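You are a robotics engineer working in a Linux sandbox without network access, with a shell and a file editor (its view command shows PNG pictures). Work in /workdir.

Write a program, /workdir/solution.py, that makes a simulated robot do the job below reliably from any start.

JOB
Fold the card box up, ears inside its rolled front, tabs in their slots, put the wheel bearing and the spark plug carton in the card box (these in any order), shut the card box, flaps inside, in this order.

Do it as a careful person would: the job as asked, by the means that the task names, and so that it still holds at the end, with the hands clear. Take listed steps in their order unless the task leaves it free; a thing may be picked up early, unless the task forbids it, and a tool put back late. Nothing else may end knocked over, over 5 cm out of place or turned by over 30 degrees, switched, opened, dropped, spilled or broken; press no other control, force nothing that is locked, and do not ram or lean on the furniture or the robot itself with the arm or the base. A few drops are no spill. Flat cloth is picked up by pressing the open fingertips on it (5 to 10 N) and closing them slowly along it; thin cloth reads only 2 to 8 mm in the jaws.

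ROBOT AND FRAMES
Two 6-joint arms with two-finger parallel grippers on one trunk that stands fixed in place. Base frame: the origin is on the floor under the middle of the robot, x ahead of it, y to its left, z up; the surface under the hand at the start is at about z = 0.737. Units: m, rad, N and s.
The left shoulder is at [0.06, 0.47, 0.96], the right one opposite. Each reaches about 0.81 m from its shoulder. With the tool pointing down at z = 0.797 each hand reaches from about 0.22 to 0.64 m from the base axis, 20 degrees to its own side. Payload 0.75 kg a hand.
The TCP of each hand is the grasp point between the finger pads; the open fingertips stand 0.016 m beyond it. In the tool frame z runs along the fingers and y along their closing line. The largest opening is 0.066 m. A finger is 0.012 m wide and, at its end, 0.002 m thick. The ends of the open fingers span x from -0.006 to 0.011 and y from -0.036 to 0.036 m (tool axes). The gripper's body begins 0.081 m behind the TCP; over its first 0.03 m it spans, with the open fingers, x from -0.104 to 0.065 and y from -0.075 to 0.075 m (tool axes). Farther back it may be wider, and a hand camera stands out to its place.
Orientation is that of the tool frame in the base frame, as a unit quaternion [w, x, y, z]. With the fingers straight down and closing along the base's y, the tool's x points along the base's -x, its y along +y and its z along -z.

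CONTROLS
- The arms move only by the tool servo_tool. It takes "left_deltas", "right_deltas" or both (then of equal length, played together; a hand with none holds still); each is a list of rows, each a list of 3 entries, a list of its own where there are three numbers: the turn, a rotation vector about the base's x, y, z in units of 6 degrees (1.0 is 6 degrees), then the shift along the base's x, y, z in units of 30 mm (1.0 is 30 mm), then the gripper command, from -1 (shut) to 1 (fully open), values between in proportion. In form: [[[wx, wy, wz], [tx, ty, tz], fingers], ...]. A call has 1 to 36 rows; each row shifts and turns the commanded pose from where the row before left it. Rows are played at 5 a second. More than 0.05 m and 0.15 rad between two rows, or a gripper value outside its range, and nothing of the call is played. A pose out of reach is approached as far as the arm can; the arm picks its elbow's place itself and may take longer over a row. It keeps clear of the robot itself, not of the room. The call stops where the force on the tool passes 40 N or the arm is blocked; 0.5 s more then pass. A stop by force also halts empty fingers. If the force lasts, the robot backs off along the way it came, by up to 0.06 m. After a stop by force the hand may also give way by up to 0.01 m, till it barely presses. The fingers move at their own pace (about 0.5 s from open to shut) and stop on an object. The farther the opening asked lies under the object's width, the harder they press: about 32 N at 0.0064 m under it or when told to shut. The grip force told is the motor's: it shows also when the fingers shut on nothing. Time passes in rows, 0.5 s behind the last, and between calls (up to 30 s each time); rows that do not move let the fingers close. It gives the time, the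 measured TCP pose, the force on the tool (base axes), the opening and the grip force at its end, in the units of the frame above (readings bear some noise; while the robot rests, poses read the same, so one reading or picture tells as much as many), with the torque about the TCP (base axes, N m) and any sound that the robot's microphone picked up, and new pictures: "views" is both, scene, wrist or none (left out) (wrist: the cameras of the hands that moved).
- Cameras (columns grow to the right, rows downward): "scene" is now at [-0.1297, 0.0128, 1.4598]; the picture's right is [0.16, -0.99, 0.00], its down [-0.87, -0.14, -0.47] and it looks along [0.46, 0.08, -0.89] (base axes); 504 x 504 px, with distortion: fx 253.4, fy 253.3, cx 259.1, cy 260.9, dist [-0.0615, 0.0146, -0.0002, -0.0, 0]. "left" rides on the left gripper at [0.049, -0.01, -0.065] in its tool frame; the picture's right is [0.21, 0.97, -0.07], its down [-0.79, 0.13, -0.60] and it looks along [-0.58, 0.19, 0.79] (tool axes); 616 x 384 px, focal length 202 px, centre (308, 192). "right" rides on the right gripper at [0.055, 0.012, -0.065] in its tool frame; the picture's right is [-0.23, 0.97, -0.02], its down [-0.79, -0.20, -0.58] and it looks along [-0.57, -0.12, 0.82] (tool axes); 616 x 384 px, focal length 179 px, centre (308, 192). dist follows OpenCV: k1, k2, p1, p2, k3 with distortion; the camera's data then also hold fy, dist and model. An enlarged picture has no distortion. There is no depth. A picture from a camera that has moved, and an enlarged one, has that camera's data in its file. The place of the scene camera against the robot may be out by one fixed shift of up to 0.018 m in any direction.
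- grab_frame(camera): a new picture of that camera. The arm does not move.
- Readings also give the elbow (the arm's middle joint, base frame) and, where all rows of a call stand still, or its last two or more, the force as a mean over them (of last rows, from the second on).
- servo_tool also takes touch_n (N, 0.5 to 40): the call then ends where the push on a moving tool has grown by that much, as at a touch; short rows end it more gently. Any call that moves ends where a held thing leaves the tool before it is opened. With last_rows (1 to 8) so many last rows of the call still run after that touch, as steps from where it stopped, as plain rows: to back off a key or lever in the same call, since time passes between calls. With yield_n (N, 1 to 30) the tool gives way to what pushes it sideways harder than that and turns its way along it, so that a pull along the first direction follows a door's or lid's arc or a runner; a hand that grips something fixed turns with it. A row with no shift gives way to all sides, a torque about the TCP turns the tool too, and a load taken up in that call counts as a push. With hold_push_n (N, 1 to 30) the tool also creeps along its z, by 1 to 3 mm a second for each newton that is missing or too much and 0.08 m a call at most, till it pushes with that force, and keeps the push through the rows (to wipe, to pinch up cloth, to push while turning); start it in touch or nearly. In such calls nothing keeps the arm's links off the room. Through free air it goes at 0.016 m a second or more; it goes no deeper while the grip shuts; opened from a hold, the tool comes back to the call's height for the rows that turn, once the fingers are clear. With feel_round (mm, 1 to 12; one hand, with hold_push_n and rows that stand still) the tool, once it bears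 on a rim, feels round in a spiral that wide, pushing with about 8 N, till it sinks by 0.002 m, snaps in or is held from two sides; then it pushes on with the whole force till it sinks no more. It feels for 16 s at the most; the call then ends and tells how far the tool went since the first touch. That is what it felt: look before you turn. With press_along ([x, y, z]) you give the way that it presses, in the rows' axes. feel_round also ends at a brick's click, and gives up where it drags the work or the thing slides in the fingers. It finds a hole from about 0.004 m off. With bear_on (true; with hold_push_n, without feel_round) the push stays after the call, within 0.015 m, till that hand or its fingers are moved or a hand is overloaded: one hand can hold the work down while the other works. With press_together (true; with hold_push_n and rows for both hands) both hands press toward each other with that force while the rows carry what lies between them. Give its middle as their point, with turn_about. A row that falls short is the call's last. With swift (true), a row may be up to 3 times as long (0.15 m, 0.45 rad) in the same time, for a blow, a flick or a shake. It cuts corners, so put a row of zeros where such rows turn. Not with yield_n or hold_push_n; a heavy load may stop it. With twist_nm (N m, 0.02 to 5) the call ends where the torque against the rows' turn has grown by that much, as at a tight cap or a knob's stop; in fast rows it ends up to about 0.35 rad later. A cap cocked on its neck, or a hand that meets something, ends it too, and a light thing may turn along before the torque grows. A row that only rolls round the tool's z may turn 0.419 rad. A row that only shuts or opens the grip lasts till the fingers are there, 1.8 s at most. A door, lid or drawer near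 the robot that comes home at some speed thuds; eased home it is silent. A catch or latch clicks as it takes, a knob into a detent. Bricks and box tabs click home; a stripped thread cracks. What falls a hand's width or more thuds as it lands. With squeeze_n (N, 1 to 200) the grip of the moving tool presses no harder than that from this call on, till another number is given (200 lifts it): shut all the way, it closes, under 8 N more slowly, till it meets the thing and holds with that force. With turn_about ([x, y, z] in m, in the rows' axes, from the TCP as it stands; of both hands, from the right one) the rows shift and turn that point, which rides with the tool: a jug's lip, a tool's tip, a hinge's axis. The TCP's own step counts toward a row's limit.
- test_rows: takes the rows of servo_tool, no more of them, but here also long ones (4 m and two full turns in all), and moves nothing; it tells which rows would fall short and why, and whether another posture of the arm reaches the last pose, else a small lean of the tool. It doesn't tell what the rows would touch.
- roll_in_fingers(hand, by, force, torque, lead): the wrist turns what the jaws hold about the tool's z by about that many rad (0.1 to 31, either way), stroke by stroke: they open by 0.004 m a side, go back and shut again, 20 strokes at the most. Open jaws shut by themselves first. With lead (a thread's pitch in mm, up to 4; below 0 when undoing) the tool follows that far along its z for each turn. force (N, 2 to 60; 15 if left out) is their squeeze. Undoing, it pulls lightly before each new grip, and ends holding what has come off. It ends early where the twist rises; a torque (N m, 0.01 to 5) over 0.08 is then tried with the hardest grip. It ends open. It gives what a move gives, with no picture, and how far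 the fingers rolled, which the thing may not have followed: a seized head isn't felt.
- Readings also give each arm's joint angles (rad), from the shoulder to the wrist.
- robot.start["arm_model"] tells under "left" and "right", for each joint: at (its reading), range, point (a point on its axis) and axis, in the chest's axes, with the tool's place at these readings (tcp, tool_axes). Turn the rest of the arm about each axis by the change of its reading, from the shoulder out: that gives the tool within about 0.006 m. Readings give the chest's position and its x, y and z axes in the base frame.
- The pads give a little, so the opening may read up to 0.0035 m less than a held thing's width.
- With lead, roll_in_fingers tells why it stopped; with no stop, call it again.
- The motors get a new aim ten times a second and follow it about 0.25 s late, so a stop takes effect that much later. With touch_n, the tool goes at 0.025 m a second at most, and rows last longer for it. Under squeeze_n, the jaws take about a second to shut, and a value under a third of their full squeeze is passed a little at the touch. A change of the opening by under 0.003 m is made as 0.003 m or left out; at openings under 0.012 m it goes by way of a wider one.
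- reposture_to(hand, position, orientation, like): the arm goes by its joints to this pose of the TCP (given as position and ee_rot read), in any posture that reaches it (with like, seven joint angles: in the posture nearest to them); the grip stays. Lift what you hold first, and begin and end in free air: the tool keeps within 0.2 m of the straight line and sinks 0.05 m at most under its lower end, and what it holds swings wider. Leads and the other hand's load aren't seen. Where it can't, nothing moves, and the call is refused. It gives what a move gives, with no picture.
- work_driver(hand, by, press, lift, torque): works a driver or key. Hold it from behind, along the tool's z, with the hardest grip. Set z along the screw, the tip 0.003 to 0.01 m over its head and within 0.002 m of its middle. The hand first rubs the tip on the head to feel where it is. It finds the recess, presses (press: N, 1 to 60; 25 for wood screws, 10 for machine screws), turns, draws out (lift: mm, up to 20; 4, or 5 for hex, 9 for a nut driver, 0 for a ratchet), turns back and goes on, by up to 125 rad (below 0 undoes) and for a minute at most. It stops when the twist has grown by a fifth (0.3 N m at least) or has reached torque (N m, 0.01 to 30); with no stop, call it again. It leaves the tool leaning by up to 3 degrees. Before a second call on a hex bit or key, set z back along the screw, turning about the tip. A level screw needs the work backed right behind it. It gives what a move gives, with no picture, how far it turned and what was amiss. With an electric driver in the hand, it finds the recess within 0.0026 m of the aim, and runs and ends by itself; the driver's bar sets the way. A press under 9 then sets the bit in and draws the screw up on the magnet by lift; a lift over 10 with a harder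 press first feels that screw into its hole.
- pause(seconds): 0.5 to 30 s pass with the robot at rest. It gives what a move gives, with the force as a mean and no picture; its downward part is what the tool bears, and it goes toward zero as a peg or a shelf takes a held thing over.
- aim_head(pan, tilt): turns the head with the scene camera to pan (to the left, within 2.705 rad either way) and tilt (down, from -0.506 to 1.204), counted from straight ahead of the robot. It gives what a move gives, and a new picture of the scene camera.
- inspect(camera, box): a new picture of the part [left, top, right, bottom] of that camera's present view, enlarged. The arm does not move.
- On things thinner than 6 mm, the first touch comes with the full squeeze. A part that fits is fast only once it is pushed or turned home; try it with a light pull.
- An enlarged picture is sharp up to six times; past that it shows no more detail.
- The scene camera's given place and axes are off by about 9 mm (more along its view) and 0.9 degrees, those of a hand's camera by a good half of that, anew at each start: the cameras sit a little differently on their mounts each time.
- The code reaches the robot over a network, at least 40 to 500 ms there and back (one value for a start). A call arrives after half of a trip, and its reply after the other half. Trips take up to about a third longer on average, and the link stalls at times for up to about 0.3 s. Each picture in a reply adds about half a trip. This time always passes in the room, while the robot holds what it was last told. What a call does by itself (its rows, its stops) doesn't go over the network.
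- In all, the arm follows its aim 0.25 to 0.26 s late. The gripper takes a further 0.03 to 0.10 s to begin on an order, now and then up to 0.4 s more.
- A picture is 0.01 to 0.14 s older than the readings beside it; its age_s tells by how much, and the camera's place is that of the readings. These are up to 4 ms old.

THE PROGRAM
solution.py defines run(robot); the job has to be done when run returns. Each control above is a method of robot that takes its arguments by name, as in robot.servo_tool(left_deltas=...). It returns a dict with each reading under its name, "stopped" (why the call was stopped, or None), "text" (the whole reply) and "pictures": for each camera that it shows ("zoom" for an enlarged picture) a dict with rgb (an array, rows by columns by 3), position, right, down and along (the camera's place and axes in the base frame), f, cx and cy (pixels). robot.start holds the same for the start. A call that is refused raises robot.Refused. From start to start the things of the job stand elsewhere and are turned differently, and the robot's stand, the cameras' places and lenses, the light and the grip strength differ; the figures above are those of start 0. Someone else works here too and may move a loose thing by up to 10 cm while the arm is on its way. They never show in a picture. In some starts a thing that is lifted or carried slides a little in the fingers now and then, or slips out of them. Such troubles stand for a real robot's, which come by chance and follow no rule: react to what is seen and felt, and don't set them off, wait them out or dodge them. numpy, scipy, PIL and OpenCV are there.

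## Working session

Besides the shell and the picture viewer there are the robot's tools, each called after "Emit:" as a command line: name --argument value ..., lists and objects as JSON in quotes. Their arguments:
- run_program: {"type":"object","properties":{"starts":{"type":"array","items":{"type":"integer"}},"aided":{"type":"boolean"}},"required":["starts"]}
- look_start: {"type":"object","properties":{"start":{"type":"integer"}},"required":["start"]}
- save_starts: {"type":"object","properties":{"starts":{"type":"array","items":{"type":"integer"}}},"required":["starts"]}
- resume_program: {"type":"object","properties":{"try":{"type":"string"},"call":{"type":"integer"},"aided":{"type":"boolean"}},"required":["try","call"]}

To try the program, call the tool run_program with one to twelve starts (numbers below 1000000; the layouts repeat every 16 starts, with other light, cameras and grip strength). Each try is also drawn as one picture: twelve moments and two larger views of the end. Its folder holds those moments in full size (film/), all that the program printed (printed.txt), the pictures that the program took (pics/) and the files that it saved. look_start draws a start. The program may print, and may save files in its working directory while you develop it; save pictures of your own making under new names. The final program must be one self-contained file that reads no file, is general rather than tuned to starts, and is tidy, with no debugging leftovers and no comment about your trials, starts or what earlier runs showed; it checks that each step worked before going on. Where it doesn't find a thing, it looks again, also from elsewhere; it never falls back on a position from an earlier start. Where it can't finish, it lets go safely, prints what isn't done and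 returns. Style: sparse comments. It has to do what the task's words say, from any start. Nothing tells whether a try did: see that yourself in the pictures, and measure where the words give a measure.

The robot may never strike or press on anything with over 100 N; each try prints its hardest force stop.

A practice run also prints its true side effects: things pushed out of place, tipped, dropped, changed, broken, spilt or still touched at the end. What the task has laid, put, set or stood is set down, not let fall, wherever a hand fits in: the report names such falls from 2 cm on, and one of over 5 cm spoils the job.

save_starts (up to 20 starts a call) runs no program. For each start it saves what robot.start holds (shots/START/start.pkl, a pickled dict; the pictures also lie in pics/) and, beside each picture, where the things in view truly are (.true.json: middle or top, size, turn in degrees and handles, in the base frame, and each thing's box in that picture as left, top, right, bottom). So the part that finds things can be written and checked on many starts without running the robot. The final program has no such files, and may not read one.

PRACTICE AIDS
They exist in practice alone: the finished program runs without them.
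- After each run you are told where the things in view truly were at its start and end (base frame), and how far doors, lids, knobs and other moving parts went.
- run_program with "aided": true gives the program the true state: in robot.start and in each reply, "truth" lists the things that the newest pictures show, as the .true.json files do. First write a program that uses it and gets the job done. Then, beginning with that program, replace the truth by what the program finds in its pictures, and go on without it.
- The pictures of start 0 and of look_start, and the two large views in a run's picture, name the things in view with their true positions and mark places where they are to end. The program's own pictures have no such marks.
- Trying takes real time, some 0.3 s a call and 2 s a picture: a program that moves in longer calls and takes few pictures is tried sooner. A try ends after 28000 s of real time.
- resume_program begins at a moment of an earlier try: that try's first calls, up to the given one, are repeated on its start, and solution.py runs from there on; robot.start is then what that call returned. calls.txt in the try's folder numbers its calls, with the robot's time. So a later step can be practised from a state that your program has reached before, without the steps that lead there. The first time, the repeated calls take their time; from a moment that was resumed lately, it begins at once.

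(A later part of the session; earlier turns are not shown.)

Emit:
run_program --starts '[100,101,102,103,104,105,106,107,108,109,110,111]' --aided false

```text
start 100: the program ran to its end; ended at 1085 s after 510 calls; force stops 0; side effects: none; picture: runs/069_start100/film.png
truly, at the start (base frame, m): card box middle [0.429, 0.053, 0.75], turned 9.0 degrees; wheel bearing middle [0.288, -0.159, 0.758], turned -100.0 degrees; card box inside top [0.429, 0.055, 0.752], turned 9.0 degrees; spark plug carton middle [0.452, -0.195, 0.759], turned -25.0 degrees; card box left back ear middle [0.31, 0.13, 0.75], turned to 0.0 degrees (shut 90.0, open 0.0); card box left side middle [0.325, 0.036, 0.75], turned to -0.0 degrees (shut 90.0, open 0.0); card box back wall middle [0.414, 0.148, 0.75], turned to -0.0 degrees (shut 90.0, open 0.0); card box left lid wing middle [0.305, 0.225, 0.75], turned to 0.0 degrees (shut 90.0, open 0.0); card box inner wall middle [0.453, -0.095, 0.75], turned to 0.0 degrees (shut 90.0, open 0.0); card box left front ear middle [0.341, -0.06, 0.75], turned to -0.0 degrees (shut 90.0, open 0.0); card box lid middle [0.399, 0.237, 0.75], turned to -0.0 degrees (shut 90.0, open 0.0); card box wall top middle [0.449, -0.068, 0.75], turned to -0.0 degrees (shut 90.0, open 0.0); card box front wall middle [0.444, -0.041, 0.75], turned to -0.0 degrees (shut 90.0, open 0.0); blue fuse middle [0.473, -0.405, 0.777], turned -82.0 degrees; card box right back ear middle [0.518, 0.164, 0.75], turned to 0.0 degrees (shut 90.0, open 0.0); card box right side middle [0.533, 0.07, 0.75], turned to -0.0 degrees (shut 90.0, open 0.0)
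truly, at the end (base frame, m): card box middle [0.384, -0.009, 0.75], turned 1.0 degrees; card box inside top [0.384, -0.007, 0.752], turned 1.0 degrees; spark plug carton middle [0.421, -0.003, 0.762], turned 92.0 degrees; blue fuse middle [0.473, -0.405, 0.777], turned -82.0 degrees; polishing arbor middle [0.458, 0.588, 0.792], turned -91.0 degrees; red fuse middle [0.48, -0.451, 0.777], turned -82.0 degrees; green fuse middle [0.533, -0.396, 0.777], turned -82.0 degrees; yellow fuse middle [0.54, -0.442, 0.777], turned -82.0 degrees; felt wheel middle [0.546, 0.586, 0.784], turned -91.0 degrees; card box wall top middle [0.386, -0.078, 0.799], turned to 81.2 degrees (shut 90.0, open 0.0); orange fuse middle [0.594, -0.387, 0.777], turned -82.0 degrees; arbor holder middle [0.55, 0.586, 0.768], turned -91.0 degrees; fuse rack middle [0.567, -0.414, 0.76], turned -82.0 degrees; card box front wall middle [0.386, -0.081, 0.774], turned to 89.5 degrees (shut 90.0, open 0.0); card box inner wall middle [0.386, -0.074, 0.776], turned to 97.8 degrees (shut 90.0, open 0.0); card box lid flap middle [0.386, -0.069, 0.779], turned to 87.2 degrees (shut 90.0, open 0.0)
truly, parts that move: card box left back ear turns from 90 (shut) to 0 (open) degrees: 0 at the start, -27.9 to 156.8 on the way, 89.4 at the end; card box left side turns from 90 (shut) to 0 (open) degrees: -0 at the start, -0 to 146.7 on the way, 89.6 at the end; card box back wall turns from 90 (shut) to 0 (open) degrees: -0 at the start, -2.7 to 90.7 on the way, 87.4 at the end; card box left lid wing turns from 90 (shut) to 0 (open) degrees: 0 at the start, 0 to 156.4 on the way, 92.7 at the end; card box inner wall turns from 90 (shut) to 0 (open) degrees: 0 at the start, 0 to 106.9 on the way, 97.8 at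 the end; card box left front ear turns from 90 (shut) to 0 (open) degrees: -0 at the start, -27.9 to 156 on the way, 89.6 at the end; card box lid turns from 90 (shut) to 0 (open) degrees: -0 at the start, -0.1 to 92.4 on the way, 92.4 at the end; card box wall top turns from 90 (shut) to 0 (open) degrees: -0 at the start, -0.2 to 97.5 on the way, 81.2 at the end
Moving the carton again: the carton has moved.
The box is folded, packed and shut.

start 101: the program ran to its end; ended at 1188 s after 569 calls; force stops 0; side effects: none; picture: runs/069_start101/film.png
truly, at the start (base frame, m): card box middle [0.428, 0.062, 0.747], turned 29.0 degrees; wheel bearing middle [0.309, -0.174, 0.754], turned 20.0 degrees; card box inside top [0.428, 0.063, 0.748], turned 29.0 degrees; spark plug carton middle [0.507, -0.183, 0.757], turned -19.0 degrees; card box left back ear middle [0.29, 0.095, 0.747], turned to 0.0 degrees (shut 90.0, open 0.0); card box back wall middle [0.383, 0.146, 0.747], turned to -0.0 degrees (shut 90.0, open 0.0); card box left lid wing middle [0.255, 0.182, 0.747], turned to 0.0 degrees (shut 90.0, open 0.0); card box lid middle [0.339, 0.225, 0.747], turned to -0.0 degrees (shut 90.0, open 0.0); card box left side middle [0.336, 0.011, 0.747], turned to -0.0 degrees (shut 90.0, open 0.0); card box right back ear middle [0.476, 0.196, 0.747], turned to 0.0 degrees (shut 90.0, open 0.0); card box left front ear middle [0.382, -0.074, 0.747], turned to -0.0 degrees (shut 90.0, open 0.0); card box right lid wing middle [0.422, 0.273, 0.747], turned to 0.0 degrees (shut 90.0, open 0.0); card box lid flap middle [0.298, 0.301, 0.747], turned to 0.0 degrees (shut 90.0, open 0.0); card box right side middle [0.521, 0.112, 0.747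], turned to -0.0 degrees (shut 90.0, open 0.0); card box front wall middle [0.474, -0.023, 0.747], turned to -0.0 degrees (shut 90.0, open 0.0); card box inner wall middle [0.5, -0.07, 0.747], turned to 0.0 degrees (shut 90.0, open 0.0)
truly, at the end (base frame, m): card box middle [0.383, -0.009, 0.747], turned 1.0 degrees; card box inside top [0.382, -0.007, 0.748], turned 1.0 degrees; polishing arbor middle [0.388, 0.611, 0.785], turned -88.0 degrees; felt wheel middle [0.469, 0.614, 0.778], turned -88.0 degrees; arbor holder middle [0.473, 0.615, 0.763], turned -88.0 degrees; steel flange middle [0.53, 0.583, 0.779], turned -88.0 degrees; red fuse middle [0.569, -0.371, 0.771], turned -113.0 degrees; card box wall top middle [0.384, -0.078, 0.796], turned to 80.0 degrees (shut 90.0, open 0.0); blue fuse middle [0.586, -0.331, 0.771], turned -113.0 degrees; card box front wall middle [0.384, -0.081, 0.771], turned to 89.5 degrees (shut 90.0, open 0.0); card box inner wall middle [0.384, -0.074, 0.772], turned to 99.0 degrees (shut 90.0, open 0.0); card box lid flap middle [0.384, -0.069, 0.775], turned to 87.0 degrees (shut 90.0, open 0.0); steel flange middle [0.528, 0.651, 0.779], turned -88.0 degrees; yellow fuse middle [0.621, -0.393, 0.771], turned -113.0 degrees; knurled nut middle [0.575, 0.618, 0.777], turned -88.0 degrees; green fuse middle [0.637, -0.353, 0.771], turned -113.0 degrees
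truly, parts that move: card box left back ear turns from 90 (shut) to 0 (open) degrees: 0 at the start, -27.9 to 157.3 on the way, 89.4 at the end; card box back wall turns from 90 (shut) to 0 (open) degrees: -0 at the start, -1.6 to 90.7 on the way, 87.4 at the end; card box left lid wing turns from 90 (shut) to 0 (open) degrees: 0 at the start, 0 to 156.8 on the way, 92.8 at the end; card box lid turns from 90 (shut) to 0 (open) degrees: -0 at the start, -0.4 to 92.7 on the way, 92.7 at the end; card box left side turns from 90 (shut) to 0 (open) degrees: -0 at the start, -0 to 146.5 on the way, 90.1 at the end; card box right back ear turns from 90 (shut) to 0 (open) degrees: 0 at the start, -24.1 to 160.3 on the way, 89.5 at the end; card box left front ear turns from 90 (shut) to 0 (open) degrees: -0 at the start, -27.9 to 152 on the way, 89.6 at the end; card box right lid wing turns from 90 (shut) to 0 (open) degrees: 0 at the start, -0.1 to 165.6 on the way, 97.6 at the end
The box is folded, packed and shut.

start 102: the program ran to its end; ended at 1351 s after 526 calls; force stops 0; side effects: none; picture: runs/069_start102/film.png
truly, at the start (base frame, m): card box middle [0.383, 0.074, 0.749], turned -29.0 degrees; wheel bearing middle [0.314, -0.143, 0.757], turned 21.0 degrees; card box inside top [0.384, 0.075, 0.75], turned -29.0 degrees; spark plug carton middle [0.451, -0.157, 0.758], turned 18.0 degrees; card box left side middle [0.29, 0.125, 0.749], turned to -0.0 degrees (shut 90.0, open 0.0); card box left back ear middle [0.337, 0.208, 0.749], turned to 0.0 degrees (shut 90.0, open 0.0); card box back wall middle [0.429, 0.158, 0.749], turned to -0.0 degrees (shut 90.0, open 0.0); card box left front ear middle [0.243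, 0.04, 0.749], turned to -0.0 degrees (shut 90.0, open 0.0); card box front wall middle [0.336, -0.01, 0.749], turned to -0.0 degrees (shut 90.0, open 0.0); card box left lid wing middle [0.391, 0.286, 0.749], turned to 0.0 degrees (shut 90.0, open 0.0); card box wall top middle [0.323, -0.034, 0.749], turned to -0.0 degrees (shut 90.0, open 0.0); card box lid middle [0.473, 0.237, 0.749], turned to -0.0 degrees (shut 90.0, open 0.0); card box right side middle [0.475, 0.023, 0.749], turned to -0.0 degrees (shut 90.0, open 0.0); blue fuse middle [0.532, -0.29, 0.776], turned -92.0 degrees; card box right back ear middle [0.521, 0.106, 0.749], turned to 0.0 degrees (shut 90.0, open 0.0); card box inner wall middle [0.31, -0.057, 0.749], turned to 0.0 degrees (shut 90.0, open 0.0)
truly, at the end (base frame, m): card box middle [0.386, -0.026, 0.749], turned -2.0 degrees; card box inside top [0.386, -0.025, 0.75], turned -2.0 degrees; spark plug carton middle [0.424, -0.021, 0.761], turned 88.0 degrees; steel flange middle [0.435, 0.627, 0.785], turned -83.0 degrees; felt wheel middle [0.364, 0.656, 0.783], turned -83.0 degrees; red fuse middle [0.531, -0.337, 0.776], turned -92.0 degrees; polishing arbor middle [0.276, 0.646, 0.791], turned -83.0 degrees; blue fuse middle [0.532, -0.29, 0.776], turned -92.0 degrees; arbor holder middle [0.369, 0.657, 0.767], turned -83.0 degrees; card box wall top middle [0.383, -0.095, 0.798], turned to 81.8 degrees (shut 90.0, open 0.0); knurled nut middle [0.48, 0.67, 0.782], turned -83.0 degrees; steel flange middle [0.426, 0.701, 0.785], turned -83.0 degrees; card box front wall middle [0.383, -0.098, 0.773], turned to 89.5 degrees (shut 90.0, open 0.0); yellow fuse middle [0.592, -0.339, 0.776], turned -92.0 degrees; card box inner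 wall middle [0.383, -0.091, 0.774], turned to 97.2 degrees (shut 90.0, open 0.0); card box lid flap middle [0.384, -0.086, 0.777], turned to 87.0 degrees (shut 90.0, open 0.0)
truly, parts that move: card box left side turns from 90 (shut) to 0 (open) degrees: -0 at the start, -0 to 151.4 on the way, 90.1 at the end; card box left back ear turns from 90 (shut) to 0 (open) degrees: 0 at the start, -47.5 to 159.8 on the way, 89.4 at the end; card box back wall turns from 90 (shut) to 0 (open) degrees: -0 at the start, -1.1 to 90.8 on the way, 87.4 at the end; card box left front ear turns from 90 (shut) to 0 (open) degrees: -0 at the start, -47.6 to 151.3 on the way, 89.6 at the end; card box front wall turns from 90 (shut) to 0 (open) degrees: -0 at the start, -0 to 90.5 on the way, 89.5 at the end; card box left lid wing turns from 90 (shut) to 0 (open) degrees: 0 at the start, 0 to 160.3 on the way, 95.1 at the end; card box wall top turns from 90 (shut) to 0 (open) degrees: -0 at the start, -0.3 to 98.1 on the way, 81.8 at the end; card box lid turns from 90 (shut) to 0 (open) degrees: -0 at the start, -0.9 to 92.7 on the way, 92.7 at the end
The box is folded, packed and shut.

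start 103: the program ran to its end; ended at 1207 s after 552 calls; force stops 0; side effects: none; picture: runs/069_start103/film.png
truly, at the start (base frame, m): card box middle [0.38, 0.123, 0.741], turned -22.0 degrees; wheel bearing middle [0.313, -0.107, 0.749], turned -132.0 degrees; card box inside top [0.38, 0.124, 0.743], turned -22.0 degrees; spark plug carton middle [0.4, -0.128, 0.75], turned 37.0 degrees; card box inner wall middle [0.325, -0.017, 0.741], turned to 0.0 degrees (shut 90.0, open 0.0); card box wall top middle [0.334, 0.008, 0.741], turned to -0.0 degrees (shut 90.0, open 0.0); card box front wall middle [0.344, 0.034, 0.741], turned to -0.0 degrees (shut 90.0, open 0.0); card box right front ear middle [0.442, -0.007, 0.741], turned to -0.0 degrees (shut 90.0, open 0.0); card box left front ear middle [0.246, 0.071, 0.741], turned to -0.0 degrees (shut 90.0, open 0.0); card box left side middle [0.281, 0.161, 0.741], turned to -0.0 degrees (shut 90.0, open 0.0); card box left back ear middle [0.316, 0.25, 0.741], turned to 0.0 degrees (shut 90.0, open 0.0); card box back wall middle [0.415, 0.212, 0.741], turned to -0.0 degrees (shut 90.0, open 0.0); card box right side middle [0.478, 0.084, 0.741], turned to -0.0 degrees (shut 90.0, open 0.0); blue fuse middle [0.477, -0.3, 0.766], turned -97.0 degrees; red fuse middle [0.471, -0.344, 0.766], turned -97.0 degrees; card box left lid wing middle [0.36, 0.334, 0.741], turned to 0.0 degrees (shut 90.0, open 0.0)
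truly, at the end (base frame, m): card box middle [0.38, -0.012, 0.741], turned 1.0 degrees; wheel bearing middle [0.354, -0.013, 0.752], turned -131.0 degrees; card box inside top [0.38, -0.011, 0.743], turned 1.0 degrees; red fuse middle [0.471, -0.344, 0.766], turned -97.0 degrees; blue fuse middle [0.477, -0.3, 0.766], turned -97.0 degrees; yellow fuse middle [0.529, -0.351, 0.766], turned -97.0 degrees; green fuse middle [0.534, -0.307, 0.766], turned -97.0 degrees; polishing arbor middle [0.353, 0.671, 0.782], turned -88.0 degrees; felt wheel middle [0.442, 0.674, 0.775], turned -88.0 degrees; card box wall top middle [0.381, -0.081, 0.79], turned to 79.9 degrees (shut 90.0, open 0.0); steel flange middle [0.508, 0.639, 0.777], turned -88.0 degrees; fuse rack middle [0.561, -0.333, 0.751], turned -97.0 degrees; brown fuse middle [0.587, -0.358, 0.766], turned -97.0 degrees; arbor holder middle [0.446, 0.674, 0.759], turned -88.0 degrees; card box front wall middle [0.381, -0.084, 0.765], turned to 89.5 degrees (shut 90.0, open 0.0); orange fuse middle [0.592, -0.315, 0.766], turned -97.0 degrees
truly, parts that move: card box inner wall turns from 90 (shut) to 0 (open) degrees: 0 at the start, 0 to 109 on the way, 99.1 at the end; card box wall top turns from 90 (shut) to 0 (open) degrees: -0 at the start, -0.3 to 97.7 on the way, 79.9 at the end; card box front wall turns from 90 (shut) to 0 (open) degrees: -0 at the start, -0 to 90.5 on the way, 89.5 at the end; card box right front ear turns from 90 (shut) to 0 (open) degrees: -0 at the start, -27.9 to 152.6 on the way, 89.6 at the end; card box left front ear turns from 90 (shut) to 0 (open) degrees: -0 at the start, -28.7 to 152.3 on the way, 89.6 at the end; card box left side turns from 90 (shut) to 0 (open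) degrees: -0 at the start, -0 to 146.9 on the way, 89.4 at the end; card box left back ear turns from 90 (shut) to 0 (open) degrees: 0 at the start, -28.6 to 157.9 on the way, 89.7 at the end; card box back wall turns from 90 (shut) to 0 (open) degrees: -0 at the start, -1.2 to 90.6 on the way, 87.5 at the end
The box is folded, packed and shut.

start 104: the program ran to its end; ended at 1302 s after 546 calls; force stops 0; side effects: none; picture: runs/069_start104/film.png
truly, at the start (base frame, m): card box middle [0.319, 0.039, 0.746], turned 19.0 degrees; wheel bearing middle [0.279, -0.16, 0.754], turned -93.0 degrees; card box inside top [0.318, 0.04, 0.748], turned 19.0 degrees; spark plug carton middle [0.557, -0.161, 0.757], turned -172.0 degrees; card box back wall middle [0.288, 0.129, 0.746], turned to -0.0 degrees (shut 90.0, open 0.0); card box right back ear middle [0.388, 0.163, 0.746], turned to 0.0 degrees (shut 90.0, open 0.0); card box right side middle [0.419, 0.073, 0.746], turned to -0.0 degrees (shut 90.0, open 0.0); card box lid middle [0.258, 0.215, 0.746], turned to -0.0 degrees (shut 90.0, open 0.0); card box inner wall middle [0.368, -0.103, 0.746], turned to 0.0 degrees (shut 90.0, open 0.0); card box right lid wing middle [0.347, 0.249, 0.746], turned to 0.0 degrees (shut 90.0, open 0.0); card box left back ear middle [0.188, 0.094, 0.746], turned to 0.0 degrees (shut 90.0, open 0.0); card box left side middle [0.219, 0.004, 0.746], turned to -0.0 degrees (shut 90.0, open 0.0); card box front wall middle [0.35, -0.052, 0.746], turned to -0.0 degrees (shut 90.0, open 0.0); card box left front ear middle [0.251, -0.088, 0.746], turned to -0.0 degrees (shut 90.0, open 0.0); card box wall top middle [0.359, -0.078, 0.746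], turned to -0.0 degrees (shut 90.0, open 0.0); card box right front ear middle [0.45, -0.019, 0.746], turned to -0.0 degrees (shut 90.0, open 0.0)
truly, at the end (base frame, m): card box middle [0.385, -0.011, 0.746], turned 4.0 degrees; card box inside top [0.385, -0.009, 0.748], turned 4.0 degrees; spark plug carton middle [0.423, -0.004, 0.76], turned -86.0 degrees; blue fuse middle [0.41, -0.413, 0.771], turned -55.0 degrees; green fuse middle [0.456, -0.381, 0.771], turned -55.0 degrees; red fuse middle [0.434, -0.448, 0.771], turned -55.0 degrees; yellow fuse middle [0.48, -0.416, 0.771], turned -55.0 degrees; orange fuse middle [0.502, -0.349, 0.771], turned -55.0 degrees; fuse rack middle [0.491, -0.383, 0.755], turned -55.0 degrees; polishing arbor middle [0.371, 0.64, 0.784], turned -91.0 degrees; brown fuse middle [0.527, -0.384, 0.771], turned -55.0 degrees; yellow fuse middle [0.549, -0.317, 0.771], turned -55.0 degrees; felt wheel middle [0.452, 0.638, 0.777], turned -91.0 degrees; steel flange middle [0.511, 0.602, 0.779], turned -91.0 degrees; green fuse middle [0.573, -0.352, 0.771], turned -55.0 degrees; arbor holder middle [0.456, 0.638, 0.762], turned -91.0 degrees
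truly, parts that move: card box back wall turns from 90 (shut) to 0 (open) degrees: -0 at the start, -1.2 to 90.7 on the way, 87.6 at the end; card box right back ear turns from 90 (shut) to 0 (open) degrees: 0 at the start, -27.9 to 159.7 on the way, 89.7 at the end; card box right side turns from 90 (shut) to 0 (open) degrees: -0 at the start, -0 to 146.5 on the way, 89.4 at the end; card box lid turns from 90 (shut) to 0 (open) degrees: -0 at the start, -0.1 to 94 on the way, 94 at the end; card box inner wall turns from 90 (shut) to 0 (open) degrees: 0 at the start, 0 to 109.1 on the way, 97 at the end; card box right lid wing turns from 90 (shut) to 0 (open) degrees: 0 at the start, 0 to 164.7 on the way, 97.2 at the end; card box left back ear turns from 90 (shut) to 0 (open) degrees: 0 at the start, -45 to 159.2 on the way, 89.5 at the end; card box left side turns from 90 (shut) to 0 (open) degrees: -0 at the start, -0 to 150.7 on the way, 89.4 at the end
The box is folded, packed and shut.

start 105: the program ran to its end; ended at 1183 s after 540 calls; force stops 0; side effects: none; picture: runs/069_start105/film.png
truly, at the start (base frame, m): card box middle [0.392, 0.179, 0.742], turned 17.0 degrees; wheel bearing middle [0.413, -0.1, 0.75], turned -71.0 degrees; card box inside top [0.392, 0.18, 0.744], turned 17.0 degrees; spark plug carton middle [0.503, -0.096, 0.752], turned -73.0 degrees; card box left front ear middle [0.32, 0.055, 0.742], turned to -0.0 degrees (shut 90.0, open 0.0); card box inner wall middle [0.436, 0.035, 0.742], turned to 0.0 degrees (shut 90.0, open 0.0); card box left side middle [0.291, 0.148, 0.742], turned to -0.0 degrees (shut 90.0, open 0.0); red fuse middle [0.544, -0.249, 0.767], turned -116.0 degrees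; blue fuse middle [0.563, -0.21, 0.767], turned -116.0 degrees; card box left back ear middle [0.263, 0.239, 0.742], turned to 0.0 degrees (shut 90.0, open 0.0); card box wall top middle [0.428, 0.061, 0.742], turned to -0.0 degrees (shut 90.0, open 0.0); card box back wall middle [0.364, 0.27, 0.742], turned to -0.0 degrees (shut 90.0, open 0.0); card box front wall middle [0.42, 0.087, 0.742], turned to -0.0 degrees (shut 90.0, open 0.0); card box left lid wing middle [0.246, 0.332, 0.742], turned to 0.0 degrees (shut 90.0, open 0.0); card box lid middle [0.338, 0.357, 0.742], turned to -0.0 degrees (shut 90.0, open 0.0); yellow fuse middle [0.595, -0.275, 0.767], turned -116.0 degrees
truly, at the end (base frame, m): card box middle [0.387, -0.016, 0.742], turned 0.0 degrees; card box inside top [0.387, -0.014, 0.744], turned 0.0 degrees; red fuse middle [0.544, -0.249, 0.767], turned -116.0 degrees; card box wall top middle [0.387, -0.084, 0.791], turned to 81.2 degrees (shut 90.0, open 0.0); polishing arbor middle [0.309, 0.7, 0.781], turned -84.0 degrees; steel flange middle [0.458, 0.679, 0.776], turned -84.0 degrees; felt wheel middle [0.392, 0.708, 0.774], turned -84.0 degrees; blue fuse middle [0.563, -0.21, 0.767], turned -116.0 degrees; card box front wall middle [0.387, -0.087, 0.767], turned to 89.5 degrees (shut 90.0, open 0.0); yellow fuse middle [0.595, -0.275, 0.767], turned -116.0 degrees; card box inner wall middle [0.387, -0.08, 0.768], turned to 97.9 degrees (shut 90.0, open 0.0); card box lid flap middle [0.387, -0.076, 0.766], turned to 85.4 degrees (shut 90.0, open 0.0); arbor holder middle [0.396, 0.708, 0.759], turned -84.0 degrees; green fuse middle [0.615, -0.235, 0.767], turned -116.0 degrees; knurled nut middle [0.501, 0.719, 0.774], turned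 -84.0 degrees; brown fuse middle [0.647, -0.3, 0.767], turned -116.0 degrees
truly, parts that move: card box left front ear turns from 90 (shut) to 0 (open) degrees: -0 at the start, -27.9 to 151.3 on the way, 89.6 at the end; card box inner wall turns from 90 (shut) to 0 (open) degrees: 0 at the start, 0 to 107.7 on the way, 97.9 at the end; card box left side turns from 90 (shut) to 0 (open) degrees: -0 at the start, -0 to 146.6 on the way, 90.2 at the end; card box left back ear turns from 90 (shut) to 0 (open) degrees: 0 at the start, -27.9 to 159.3 on the way, 89.5 at the end; card box wall top turns from 90 (shut) to 0 (open) degrees: -0 at the start, -0.3 to 97.7 on the way, 81.2 at the end; card box back wall turns from 90 (shut) to 0 (open) degrees: -0 at the start, -1.7 to 90.7 on the way, 87.6 at the end; card box front wall turns from 90 (shut) to 0 (open) degrees: -0 at the start, -0 to 90.7 on the way, 89.5 at the end; card box left lid wing turns from 90 (shut) to 0 (open) degrees: 0 at the start, 0 to 156 on the way, 92.8 at the end
Moving the bearing again: the bearing is not in the jaws.
The box is folded, packed and shut.

start 106: the program ran to its end; ended at 1370 s after 578 calls; force stops 1, the hardest at 40 N; side effects: none; picture: runs/069_start106/film.png
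truly, at the start (base frame, m): card box middle [0.408, 0.125, 0.747], turned 23.0 degrees; wheel bearing middle [0.334, -0.075, 0.754], turned -46.0 degrees; card box inside top [0.407, 0.127, 0.748], turned 23.0 degrees; spark plug carton middle [0.487, -0.104, 0.757], turned -8.0 degrees; card box left front ear middle [0.348, -0.005, 0.747], turned to -0.0 degrees (shut 90.0, open 0.0); card box inner wall middle [0.465, -0.013, 0.747], turned to 0.0 degrees (shut 90.0, open 0.0); card box wall top middle [0.455, 0.012, 0.747], turned to -0.0 degrees (shut 90.0, open 0.0); card box right back ear middle [0.469, 0.254, 0.747], turned to 0.0 degrees (shut 90.0, open 0.0); card box right lid wing middle [0.423, 0.337, 0.747], turned to 0.0 degrees (shut 90.0, open 0.0); card box front wall middle [0.445, 0.037, 0.747], turned to -0.0 degrees (shut 90.0, open 0.0); card box back wall middle [0.371, 0.214, 0.747], turned to -0.0 degrees (shut 90.0, open 0.0); card box lid middle [0.336, 0.297, 0.747], turned to -0.0 degrees (shut 90.0, open 0.0); card box left side middle [0.31, 0.085, 0.747], turned to -0.0 degrees (shut 90.0, open 0.0); blue fuse middle [0.489, -0.317, 0.773], turned -69.0 degrees; card box right side middle [0.505, 0.166, 0.747], turned to -0.0 degrees (shut 90.0, open 0.0); card box lid flap middle [0.303, 0.377, 0.747], turned to 0.0 degrees (shut 90.0, open 0.0)
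truly, at the end (base frame, m): card box middle [0.386, -0.011, 0.747], turned -1.0 degrees; card box inside top [0.386, -0.009, 0.748], turned -1.0 degrees; spark plug carton middle [0.425, -0.007, 0.76], turned 88.0 degrees; blue fuse middle [0.489, -0.317, 0.773], turned -69.0 degrees; red fuse middle [0.506, -0.36, 0.773], turned -69.0 degrees; green fuse middle [0.546, -0.296, 0.773], turned -69.0 degrees; yellow fuse middle [0.562, -0.339, 0.773], turned -69.0 degrees; card box wall top middle [0.384, -0.08, 0.795], turned to 79.5 degrees (shut 90.0, open 0.0); polishing arbor middle [0.403, 0.711, 0.786], turned -93.0 degrees; card box front wall middle [0.384, -0.083, 0.771], turned to 89.5 degrees (shut 90.0, open 0.0); fuse rack middle [0.583, -0.306, 0.757], turned -69.0 degrees; card box inner wall middle [0.384, -0.076, 0.772], turned to 99.5 degrees (shut 90.0, open 0.0); card box lid flap middle [0.385, -0.071, 0.773], turned to 86.1 degrees (shut 90.0, open 0.0); orange fuse middle [0.603, -0.274, 0.773], turned -69.0 degrees; brown fuse middle [0.619, -0.317, 0.773], turned -69.0 degrees; felt wheel middle [0.488, 0.707, 0.779], turned -93.0 degrees
truly, parts that move: card box left front ear turns from 90 (shut) to 0 (open) degrees: -0 at the start, -27.9 to 151.5 on the way, 89.6 at the end; card box inner wall turns from 90 (shut) to 0 (open) degrees: 0 at the start, 0 to 109.9 on the way, 99.5 at the end; card box wall top turns from 90 (shut) to 0 (open) degrees: -0 at the start, -0.3 to 97.5 on the way, 79.5 at the end; card box right back ear turns from 90 (shut) to 0 (open) degrees: 0 at the start, -32.7 to 161.2 on the way, 89.7 at the end; card box right lid wing turns from 90 (shut) to 0 (open) degrees: 0 at the start, -0.2 to 165.7 on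 the way, 98 at the end; card box front wall turns from 90 (shut) to 0 (open) degrees: -0 at the start, -3.3 to 90.5 on the way, 89.5 at the end; card box back wall turns from 90 (shut) to 0 (open) degrees: -0 at the start, -2 to 90.7 on the way, 87.5 at the end; card box lid turns from 90 (shut) to 0 (open) degrees: -0 at the start, -0.3 to 93.7 on the way, 93.7 at the end
Moving the carton again: the carton has moved.
Bending a crease again: stopped in row 18 (right hand): the force on the tool passed its limit at 40 N (the readings are from after the stop); the commanded pose is now the measured one.
The box is folded, packed and shut.

start 107: the program ran to its end; ended at 1216 s after 549 calls; force stops 0; side effects: none; picture: runs/069_start107/film.png
truly, at the start (base frame, m): card box middle [0.344, 0.068, 0.741], turned 2.0 degrees; wheel bearing middle [0.358, -0.134, 0.748], turned 15.0 degrees; card box inside top [0.344, 0.07, 0.742], turned 2.0 degrees; spark plug carton middle [0.492, -0.079, 0.75], turned 16.0 degrees; blue fuse middle [0.474, -0.276, 0.767], turned -86.0 degrees; card box inner wall middle [0.349, -0.082, 0.741], turned to 0.0 degrees (shut 90.0, open 0.0); card box back wall middle [0.341, 0.164, 0.741], turned to -0.0 degrees (shut 90.0, open 0.0); card box wall top middle [0.348, -0.055, 0.741], turned to -0.0 degrees (shut 90.0, open 0.0); card box lid middle [0.339, 0.254, 0.741], turned to -0.0 degrees (shut 90.0, open 0.0); card box right back ear middle [0.447, 0.166, 0.741], turned to 0.0 degrees (shut 90.0, open 0.0); card box right lid wing middle [0.434, 0.26, 0.741], turned to 0.0 degrees (shut 90.0, open 0.0); red fuse middle [0.478, -0.323, 0.767], turned -86.0 degrees; card box front wall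 middle [0.347, -0.028, 0.741], turned to -0.0 degrees (shut 90.0, open 0.0); green fuse middle [0.536, -0.272, 0.767], turned -86.0 degrees; card box right front ear middle [0.452, -0.026, 0.741], turned to -0.0 degrees (shut 90.0, open 0.0); card box left back ear middle [0.236, 0.16, 0.741], turned to 0.0 degrees (shut 90.0, open 0.0)
truly, at the end (base frame, m): card box middle [0.387, -0.013, 0.741], turned 3.0 degrees; card box inside top [0.387, -0.012, 0.742], turned 3.0 degrees; spark plug carton middle [0.427, -0.009, 0.753], turned 94.0 degrees; red fuse middle [0.478, -0.323, 0.767], turned -86.0 degrees; blue fuse middle [0.474, -0.276, 0.767], turned -86.0 degrees; yellow fuse middle [0.539, -0.318, 0.767], turned -86.0 degrees; green fuse middle [0.536, -0.272, 0.767], turned -86.0 degrees; polishing arbor middle [0.323, 0.679, 0.778], turned -86.0 degrees; steel flange middle [0.465, 0.655, 0.773], turned -86.0 degrees; felt wheel middle [0.403, 0.684, 0.771], turned -86.0 degrees; card box wall top middle [0.391, -0.082, 0.789], turned to 81.1 degrees (shut 90.0, open 0.0); arbor holder middle [0.407, 0.684, 0.756], turned -86.0 degrees; fuse rack middle [0.569, -0.293, 0.751], turned -86.0 degrees; card box front wall middle [0.391, -0.085, 0.765], turned to 89.5 degrees (shut 90.0, open 0.0); brown fuse middle [0.601, -0.314, 0.767], turned -86.0 degrees; orange fuse middle [0.598, -0.267, 0.767], turned -86.0 degrees
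truly, parts that move: card box inner wall turns from 90 (shut) to 0 (open) degrees: 0 at the start, 0 to 109.2 on the way, 98 at the end; card box back wall turns from 90 (shut) to 0 (open) degrees: -0 at the start, -1.1 to 90.6 on the way, 87.4 at the end; card box wall top turns from 90 (shut) to 0 (open) degrees: -0 at the start, -0.3 to 97.9 on the way, 81.1 at the end; card box lid turns from 90 (shut) to 0 (open) degrees: -0 at the start, -0.1 to 93 on the way, 93 at the end; card box right back ear turns from 90 (shut) to 0 (open) degrees: 0 at the start, -27.9 to 159.6 on the way, 89.4 at the end; card box right lid wing turns from 90 (shut) to 0 (open) degrees: 0 at the start, 0 to 165.5 on the way, 97.7 at the end; card box front wall turns from 90 (shut) to 0 (open) degrees: -0 at the start, -0 to 90.5 on the way, 89.5 at the end; card box right front ear turns from 90 (shut) to 0 (open) degrees: -0 at the start, -27.9 to 151.9 on the way, 89.6 at the end
The box is folded, packed and shut.

start 108: the program ran to its end; ended at 1060 s after 500 calls; force stops 0; side effects: none; picture: runs/069_start108/film.png
truly, at the start (base frame, m): card box middle [0.394, 0.09, 0.749], turned -7.0 degrees; wheel bearing middle [0.288, -0.126, 0.756], turned -68.0 degrees; card box inside top [0.395, 0.092, 0.751], turned -7.0 degrees; spark plug carton middle [0.56, -0.132, 0.758], turned -9.0 degrees; card box left side middle [0.29, 0.104, 0.749], turned to -0.0 degrees (shut 90.0, open 0.0); card box left back ear middle [0.302, 0.198, 0.749], turned to 0.0 degrees (shut 90.0, open 0.0); card box back wall middle [0.407, 0.185, 0.749], turned to -0.0 degrees (shut 90.0, open 0.0); card box left front ear middle [0.277, 0.007, 0.749], turned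 to -0.0 degrees (shut 90.0, open 0.0); card box left lid wing middle [0.324, 0.29, 0.749], turned to 0.0 degrees (shut 90.0, open 0.0); card box front wall middle [0.382, -0.005, 0.749], turned to -0.0 degrees (shut 90.0, open 0.0); card box lid middle [0.418, 0.275, 0.749], turned to -0.0 degrees (shut 90.0, open 0.0); card box wall top middle [0.379, -0.032, 0.749], turned to -0.0 degrees (shut 90.0, open 0.0); card box right side middle [0.499, 0.076, 0.749], turned to -0.0 degrees (shut 90.0, open 0.0); card box right back ear middle [0.511, 0.171, 0.749], turned to 0.0 degrees (shut 90.0, open 0.0); card box inner wall middle [0.375, -0.059, 0.749], turned to 0.0 degrees (shut 90.0, open 0.0); card box right lid wing middle [0.513, 0.265, 0.749], turned to 0.0 degrees (shut 90.0, open 0.0)
truly, at the end (base frame, m): card box middle [0.387, -0.025, 0.749], turned -1.0 degrees; card box inside top [0.387, -0.023, 0.751], turned -1.0 degrees; spark plug carton middle [0.428, -0.022, 0.761], turned 88.0 degrees; polishing arbor middle [0.37, 0.664, 0.788], turned -88.0 degrees; blue fuse middle [0.556, -0.364, 0.774], turned -82.0 degrees; card box wall top middle [0.386, -0.093, 0.798], turned to 81.3 degrees (shut 90.0, open 0.0); red fuse middle [0.562, -0.407, 0.774], turned -82.0 degrees; felt wheel middle [0.453, 0.666, 0.781], turned -88.0 degrees; steel flange middle [0.516, 0.633, 0.783], turned -88.0 degrees; card box front wall middle [0.386, -0.097, 0.774], turned to 89.5 degrees (shut 90.0, open 0.0); card box inner wall middle [0.386, -0.089, 0.775], turned to 97.7 degrees (shut 90.0, open 0.0); arbor holder middle [0.457, 0.666, 0.766], turned -88.0 degrees; card box lid flap middle [0.386, -0.085, 0.774], turned to 85.6 degrees (shut 90.0, open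 0.0); green fuse middle [0.613, -0.356, 0.774], turned -82.0 degrees; yellow fuse middle [0.619, -0.399, 0.774], turned -82.0 degrees; steel flange middle [0.514, 0.702, 0.783], turned -88.0 degrees
truly, parts that move: card box left side turns from 90 (shut) to 0 (open) degrees: -0 at the start, -0 to 147.7 on the way, 90.4 at the end; card box left back ear turns from 90 (shut) to 0 (open) degrees: 0 at the start, -32.9 to 157.1 on the way, 91.4 at the end; card box back wall turns from 90 (shut) to 0 (open) degrees: -0 at the start, -1.5 to 90.6 on the way, 87.6 at the end; card box left front ear turns from 90 (shut) to 0 (open) degrees: -0 at the start, -32.9 to 151.2 on the way, 89.6 at the end; card box left lid wing turns from 90 (shut) to 0 (open) degrees: 0 at the start, 0 to 161.2 on the way, 95.9 at the end; card box front wall turns from 90 (shut) to 0 (open) degrees: -0 at the start, -0 to 90.5 on the way, 89.5 at the end; card box lid turns from 90 (shut) to 0 (open) degrees: -0 at the start, -0.1 to 94.1 on the way, 94.1 at the end; card box wall top turns from 90 (shut) to 0 (open) degrees: -0 at the start, -0.3 to 97.7 on the way, 81.3 at the end
The box is folded, packed and shut.

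start 109: the program ran to its end; ended at 1282 s after 532 calls; force stops 0; side effects: none; picture: runs/069_start109/film.png
truly, at the start (base frame, m): card box middle [0.423, 0.108, 0.75], turned -12.0 degrees; wheel bearing middle [0.319, -0.118, 0.757], turned -96.0 degrees; card box inside top [0.423, 0.11, 0.752], turned -12.0 degrees; spark plug carton middle [0.545, -0.145, 0.761], turned 113.0 degrees; card box left side middle [0.319, 0.129, 0.75], turned to -0.0 degrees (shut 90.0, open 0.0); card box inner wall middle [0.392, -0.039, 0.75], turned to 0.0 degrees (shut 90.0, open 0.0); card box left front ear middle [0.3, 0.034, 0.75], turned to -0.0 degrees (shut 90.0, open 0.0); card box left back ear middle [0.339, 0.223, 0.75], turned to 0.0 degrees (shut 90.0, open 0.0); card box wall top middle [0.398, -0.013, 0.75], turned to -0.0 degrees (shut 90.0, open 0.0); card box front wall middle [0.403, 0.014, 0.75], turned to -0.0 degrees (shut 90.0, open 0.0); card box back wall middle [0.442, 0.202, 0.75], turned to -0.0 degrees (shut 90.0, open 0.0); blue fuse middle [0.476, -0.422, 0.774], turned -71.0 degrees; green fuse middle [0.528, -0.404, 0.774], turned -71.0 degrees; card box right front ear middle [0.506, -0.009, 0.75], turned to -0.0 degrees (shut 90.0, open 0.0); card box right side middle [0.526, 0.086, 0.75], turned to -0.0 degrees (shut 90.0, open 0.0); card box left lid wing middle [0.368, 0.313, 0.75], turned to 0.0 degrees (shut 90.0, open 0.0)
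truly, at the end (base frame, m): card box middle [0.384, -0.035, 0.75], turned -1.0 degrees; card box inside top [0.384, -0.033, 0.752], turned -1.0 degrees; spark plug carton middle [0.422, -0.032, 0.764], turned 89.0 degrees; blue fuse middle [0.476, -0.422, 0.774], turned -71.0 degrees; red fuse middle [0.49, -0.461, 0.774], turned -71.0 degrees; green fuse middle [0.528, -0.404, 0.774], turned -71.0 degrees; polishing arbor middle [0.414, 0.654, 0.793], turned -92.0 degrees; card box wall top middle [0.383, -0.103, 0.799], turned to 80.2 degrees (shut 90.0, open 0.0); yellow fuse middle [0.541, -0.443, 0.774], turned -71.0 degrees; card box front wall middle [0.383, -0.107, 0.775], turned to 89.5 degrees (shut 90.0, open 0.0); card box inner wall middle [0.383, -0.1, 0.776], turned to 98.8 degrees (shut 90.0, open 0.0); felt wheel middle [0.505, 0.651, 0.785], turned -92.0 degrees; orange fuse middle [0.579, -0.386, 0.774], turned -71.0 degrees; card box lid flap middle [0.383, -0.095, 0.774], turned to 85.5 degrees (shut 90.0, open 0.0); fuse rack middle [0.56, -0.415, 0.759], turned -71.0 degrees; arbor holder middle [0.509, 0.651, 0.768], turned -92.0 degrees
truly, parts that move: card box left side turns from 90 (shut) to 0 (open) degrees: -0 at the start, -0 to 146.1 on the way, 89.5 at the end; card box inner wall turns from 90 (shut) to 0 (open) degrees: 0 at the start, 0 to 109.6 on the way, 98.8 at the end; card box left front ear turns from 90 (shut) to 0 (open) degrees: -0 at the start, -27.8 to 150.2 on the way, 89.6 at the end; card box left back ear turns from 90 (shut) to 0 (open) degrees: 0 at the start, -27.8 to 160.4 on the way, 89.6 at the end; card box wall top turns from 90 (shut) to 0 (open) degrees: -0 at the start, -0.2 to 97.6 on the way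, 80.2 at the end; card box front wall turns from 90 (shut) to 0 (open) degrees: -0 at the start, -0 to 90.4 on the way, 89.5 at the end; card box back wall turns from 90 (shut) to 0 (open) degrees: -0 at the start, -2.4 to 90.7 on the way, 87.6 at the end; card box right front ear turns from 90 (shut) to 0 (open) degrees: -0 at the start, -26.1 to 152.1 on the way, 89.6 at the end
The box is folded, packed and shut.

start 110: the program ran to its end; ended at 1329 s after 594 calls; force stops 0; side effects: none; picture: runs/069_start110/film.png
truly, at the start (base frame, m): card box middle [0.446, 0.124, 0.74], turned -32.0 degrees; wheel bearing middle [0.314, -0.06, 0.747], turned -119.0 degrees; card box inside top [0.447, 0.126, 0.741], turned -32.0 degrees; spark plug carton middle [0.431, -0.113, 0.75], turned 58.0 degrees; card box left back ear middle [0.407, 0.261, 0.74], turned to 0.0 degrees (shut 90.0, open 0.0); card box left lid wing middle [0.465, 0.335, 0.74], turned to 0.0 degrees (shut 90.0, open 0.0); card box back wall middle [0.496, 0.205, 0.74], turned to -0.0 degrees (shut 90.0, open 0.0); card box left side middle [0.356, 0.18, 0.74], turned to -0.0 degrees (shut 90.0, open 0.0); card box lid middle [0.544, 0.282, 0.74], turned to -0.0 degrees (shut 90.0, open 0.0); card box lid flap middle [0.59, 0.355, 0.74], turned to 0.0 degrees (shut 90.0, open 0.0); card box inner wall middle [0.367, -0.003, 0.74], turned to 0.0 degrees (shut 90.0, open 0.0); card box right lid wing middle [0.627, 0.235, 0.74], turned to 0.0 degrees (shut 90.0, open 0.0); card box right back ear middle [0.586, 0.149, 0.74], turned to 0.0 degrees (shut 90.0, open 0.0); card box left front ear middle [0.305, 0.097, 0.74], turned to -0.0 degrees (shut 90.0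, open 0.0); card box wall top middle [0.381, 0.019, 0.74], turned to -0.0 degrees (shut 90.0, open 0.0); card box front wall middle [0.395, 0.043, 0.74], turned to -0.0 degrees (shut 90.0, open 0.0)
truly, at the end (base frame, m): card box middle [0.387, -0.008, 0.74], turned 1.0 degrees; card box inside top [0.387, -0.006, 0.741], turned 1.0 degrees; red fuse middle [0.538, -0.335, 0.763], turned -97.0 degrees; blue fuse middle [0.543, -0.294, 0.763], turned -97.0 degrees; polishing arbor middle [0.357, 0.703, 0.779], turned -86.0 degrees; card box wall top middle [0.388, -0.077, 0.788], turned to 80.0 degrees (shut 90.0, open 0.0); yellow fuse middle [0.592, -0.342, 0.763], turned -97.0 degrees; green fuse middle [0.597, -0.301, 0.763], turned -97.0 degrees; felt wheel middle [0.442, 0.709, 0.772], turned -86.0 degrees; card box front wall middle [0.389, -0.08, 0.764], turned to 89.5 degrees (shut 90.0, open 0.0); card box inner wall middle [0.388, -0.073, 0.765], turned to 99.0 degrees (shut 90.0, open 0.0); steel flange middle [0.507, 0.678, 0.774], turned -86.0 degrees; card box lid flap middle [0.388, -0.068, 0.768], turned to 87.2 degrees (shut 90.0, open 0.0); arbor holder middle [0.446, 0.709, 0.756], turned -86.0 degrees; fuse rack middle [0.621, -0.325, 0.748], turned -97.0 degrees; brown fuse middle [0.646, -0.349, 0.763], turned -97.0 degrees
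truly, parts that move: card box left back ear turns from 90 (shut) to 0 (open) degrees: 0 at the start, -28.8 to 157.7 on the way, 89.4 at the end; card box left lid wing turns from 90 (shut) to 0 (open) degrees: 0 at the start, 0 to 160.4 on the way, 95.6 at the end; card box back wall turns from 90 (shut) to 0 (open) degrees: -0 at the start, -1.9 to 90.7 on the way, 87.4 at the end; card box left side turns from 90 (shut) to 0 (open) degrees: -0 at the start, -0 to 146.9 on the way, 89.7 at the end; card box lid turns from 90 (shut) to 0 (open) degrees: -0 at the start, -0.1 to 92.4 on the way, 92.4 at the end; card box lid flap turns from 90 (shut) to 0 (open) degrees: 0 at the start, 0 to 102.8 on the way, 87.2 at the end; card box inner wall turns from 90 (shut) to 0 (open) degrees: 0 at the start, 0 to 109.5 on the way, 99 at the end; card box right lid wing turns from 90 (shut) to 0 (open) degrees: 0 at the start, 0 to 161.2 on the way, 95 at the end
Moving the bearing again: the bearing has moved.
Moving the carton again: the carton has moved.
The box is folded, packed and shut.

start 111: the program ran to its end; ended at 1198 s after 520 calls; force stops 0; side effects: none; picture: runs/069_start111/film.png
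truly, at the start (base frame, m): card box middle [0.339, 0.115, 0.747], turned 7.0 degrees; wheel bearing middle [0.325, -0.135, 0.755], turned -115.0 degrees; card box inside top [0.339, 0.117, 0.749], turned 7.0 degrees; spark plug carton middle [0.56, -0.093, 0.757], turned -62.0 degrees; card box inner wall middle [0.359, -0.034, 0.747], turned to 0.0 degrees (shut 90.0, open 0.0); card box wall top middle [0.355, -0.007, 0.747], turned to -0.0 degrees (shut 90.0, open 0.0); card box front wall middle [0.352, 0.02, 0.747], turned to -0.0 degrees (shut 90.0, open 0.0); card box left front ear middle [0.247, 0.005, 0.747], turned to -0.0 degrees (shut 90.0, open 0.0); card box right front ear middle [0.457, 0.032, 0.747], turned to -0.0 degrees (shut 90.0, open 0.0); card box back wall middle [0.327, 0.21, 0.747], turned to -0.0 degrees (shut 90.0, open 0.0); card box left back ear middle [0.222, 0.196, 0.747], turned to 0.0 degrees (shut 90.0, open 0.0); card box left side middle [0.234, 0.102, 0.747], turned to -0.0 degrees (shut 90.0, open 0.0); card box lid middle [0.315, 0.3, 0.747], turned to -0.0 degrees (shut 90.0, open 0.0); card box right back ear middle [0.431, 0.223, 0.747], turned to 0.0 degrees (shut 90.0, open 0.0); card box right side middle [0.444, 0.129, 0.747], turned to -0.0 degrees (shut 90.0, open 0.0); card box left lid wing middle [0.22, 0.291, 0.747], turned to 0.0 degrees (shut 90.0, open 0.0)
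truly, at the end (base frame, m): card box middle [0.386, -0.02, 0.747], turned 1.0 degrees; card box inside top [0.386, -0.018, 0.749], turned 1.0 degrees; spark plug carton middle [0.425, -0.015, 0.76], turned -91.0 degrees; blue fuse middle [0.509, -0.328, 0.774], turned -43.0 degrees; red fuse middle [0.543, -0.36, 0.774], turned -43.0 degrees; steel flange middle [0.44, 0.656, 0.781], turned -84.0 degrees; polishing arbor middle [0.293, 0.675, 0.786], turned -84.0 degrees; green fuse middle [0.551, -0.284, 0.774], turned -43.0 degrees; felt wheel middle [0.375, 0.684, 0.779], turned -84.0 degrees; card box wall top middle [0.387, -0.088, 0.796], turned to 81.0 degrees (shut 90.0, open 0.0); arbor holder middle [0.379, 0.685, 0.764], turned -84.0 degrees; yellow fuse middle [0.585, -0.315, 0.774], turned -43.0 degrees; card box front wall middle [0.387, -0.092, 0.772], turned to 89.5 degrees (shut 90.0, open 0.0); card box inner wall middle [0.387, -0.085, 0.773], turned to 98.0 degrees (shut 90.0, open 0.0); card box lid flap middle [0.387, -0.08, 0.773], turned to 85.9 degrees (shut 90.0, open 0.0); knurled nut middle [0.483, 0.695, 0.778], turned -84.0 degrees
truly, parts that move: card box inner wall turns from 90 (shut) to 0 (open) degrees: 0 at the start, 0 to 109.3 on the way, 98 at the end; card box wall top turns from 90 (shut) to 0 (open) degrees: -0 at the start, -0.2 to 97.9 on the way, 81 at the end; card box front wall turns from 90 (shut) to 0 (open) degrees: -0 at the start, -0 to 90.5 on the way, 89.5 at the end; card box left front ear turns from 90 (shut) to 0 (open) degrees: -0 at the start, -30.1 to 152.3 on the way, 89.6 at the end; card box right front ear turns from 90 (shut) to 0 (open) degrees: -0 at the start, -27.9 to 152.4 on the way,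 89.6 at the end; card box back wall turns from 90 (shut) to 0 (open) degrees: -0 at the start, -1.3 to 90.7 on the way, 87.5 at the end; card box left back ear turns from 90 (shut) to 0 (open) degrees: 0 at the start, -30 to 156.2 on the way, 89.4 at the end; card box left side turns from 90 (shut) to 0 (open) degrees: -0 at the start, -0 to 147.2 on the way, 89.8 at the end
The box is folded, packed and shut.
```

```bash
cd /workdir && md5sum solution.py && cat dev/ends.py && python3 dev/ends.py 69 && ls -la v/a.png
```

```text
88bc4c7900ffb15ef04b37a152467f66  solution.py
#!/usr/bin/env python3
# ends.py run... : last open-box and last shut-box zoom of each start
import sys,glob
from PIL import Image, ImageDraw
ds=[d for r in sys.argv[1:] for d in sorted(glob.glob(f'/workdir/runs/{int(r):03d}_start*'),key=lambda s:int(s.split('start')[1]))]
S=250;W=Image.new('RGB',(S*6,S*2*((len(ds)+5)//6)))
for k,d in enumerate(ds):
    z=sorted(glob.glob(d+'/pics/*_zoom.png'),key=lambda s:int(s.split('/')[-1].split('_')[0]))
    for r,f in enumerate((z[-5],z[-1])):
        i=Image.open(f).convert('RGB');w=i.width
        if r: i=i.crop((int(w*.36),int(w*.24),int(w*.88),int(w*.76)))
        i=i.resize((S,S),Image.LANCZOS);ImageDraw.Draw(i).text((3,3),d.split('/')[-1]+' '+f.split('/')[-1][:-4],fill=(0,255,0))
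        W.paste(i,(k%6*S,(k//6*2+r)*S))
W.save('/workdir/v/a.png')
-rw-r--r-- 1 agent agent 2141050 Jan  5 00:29 v/a.png
```

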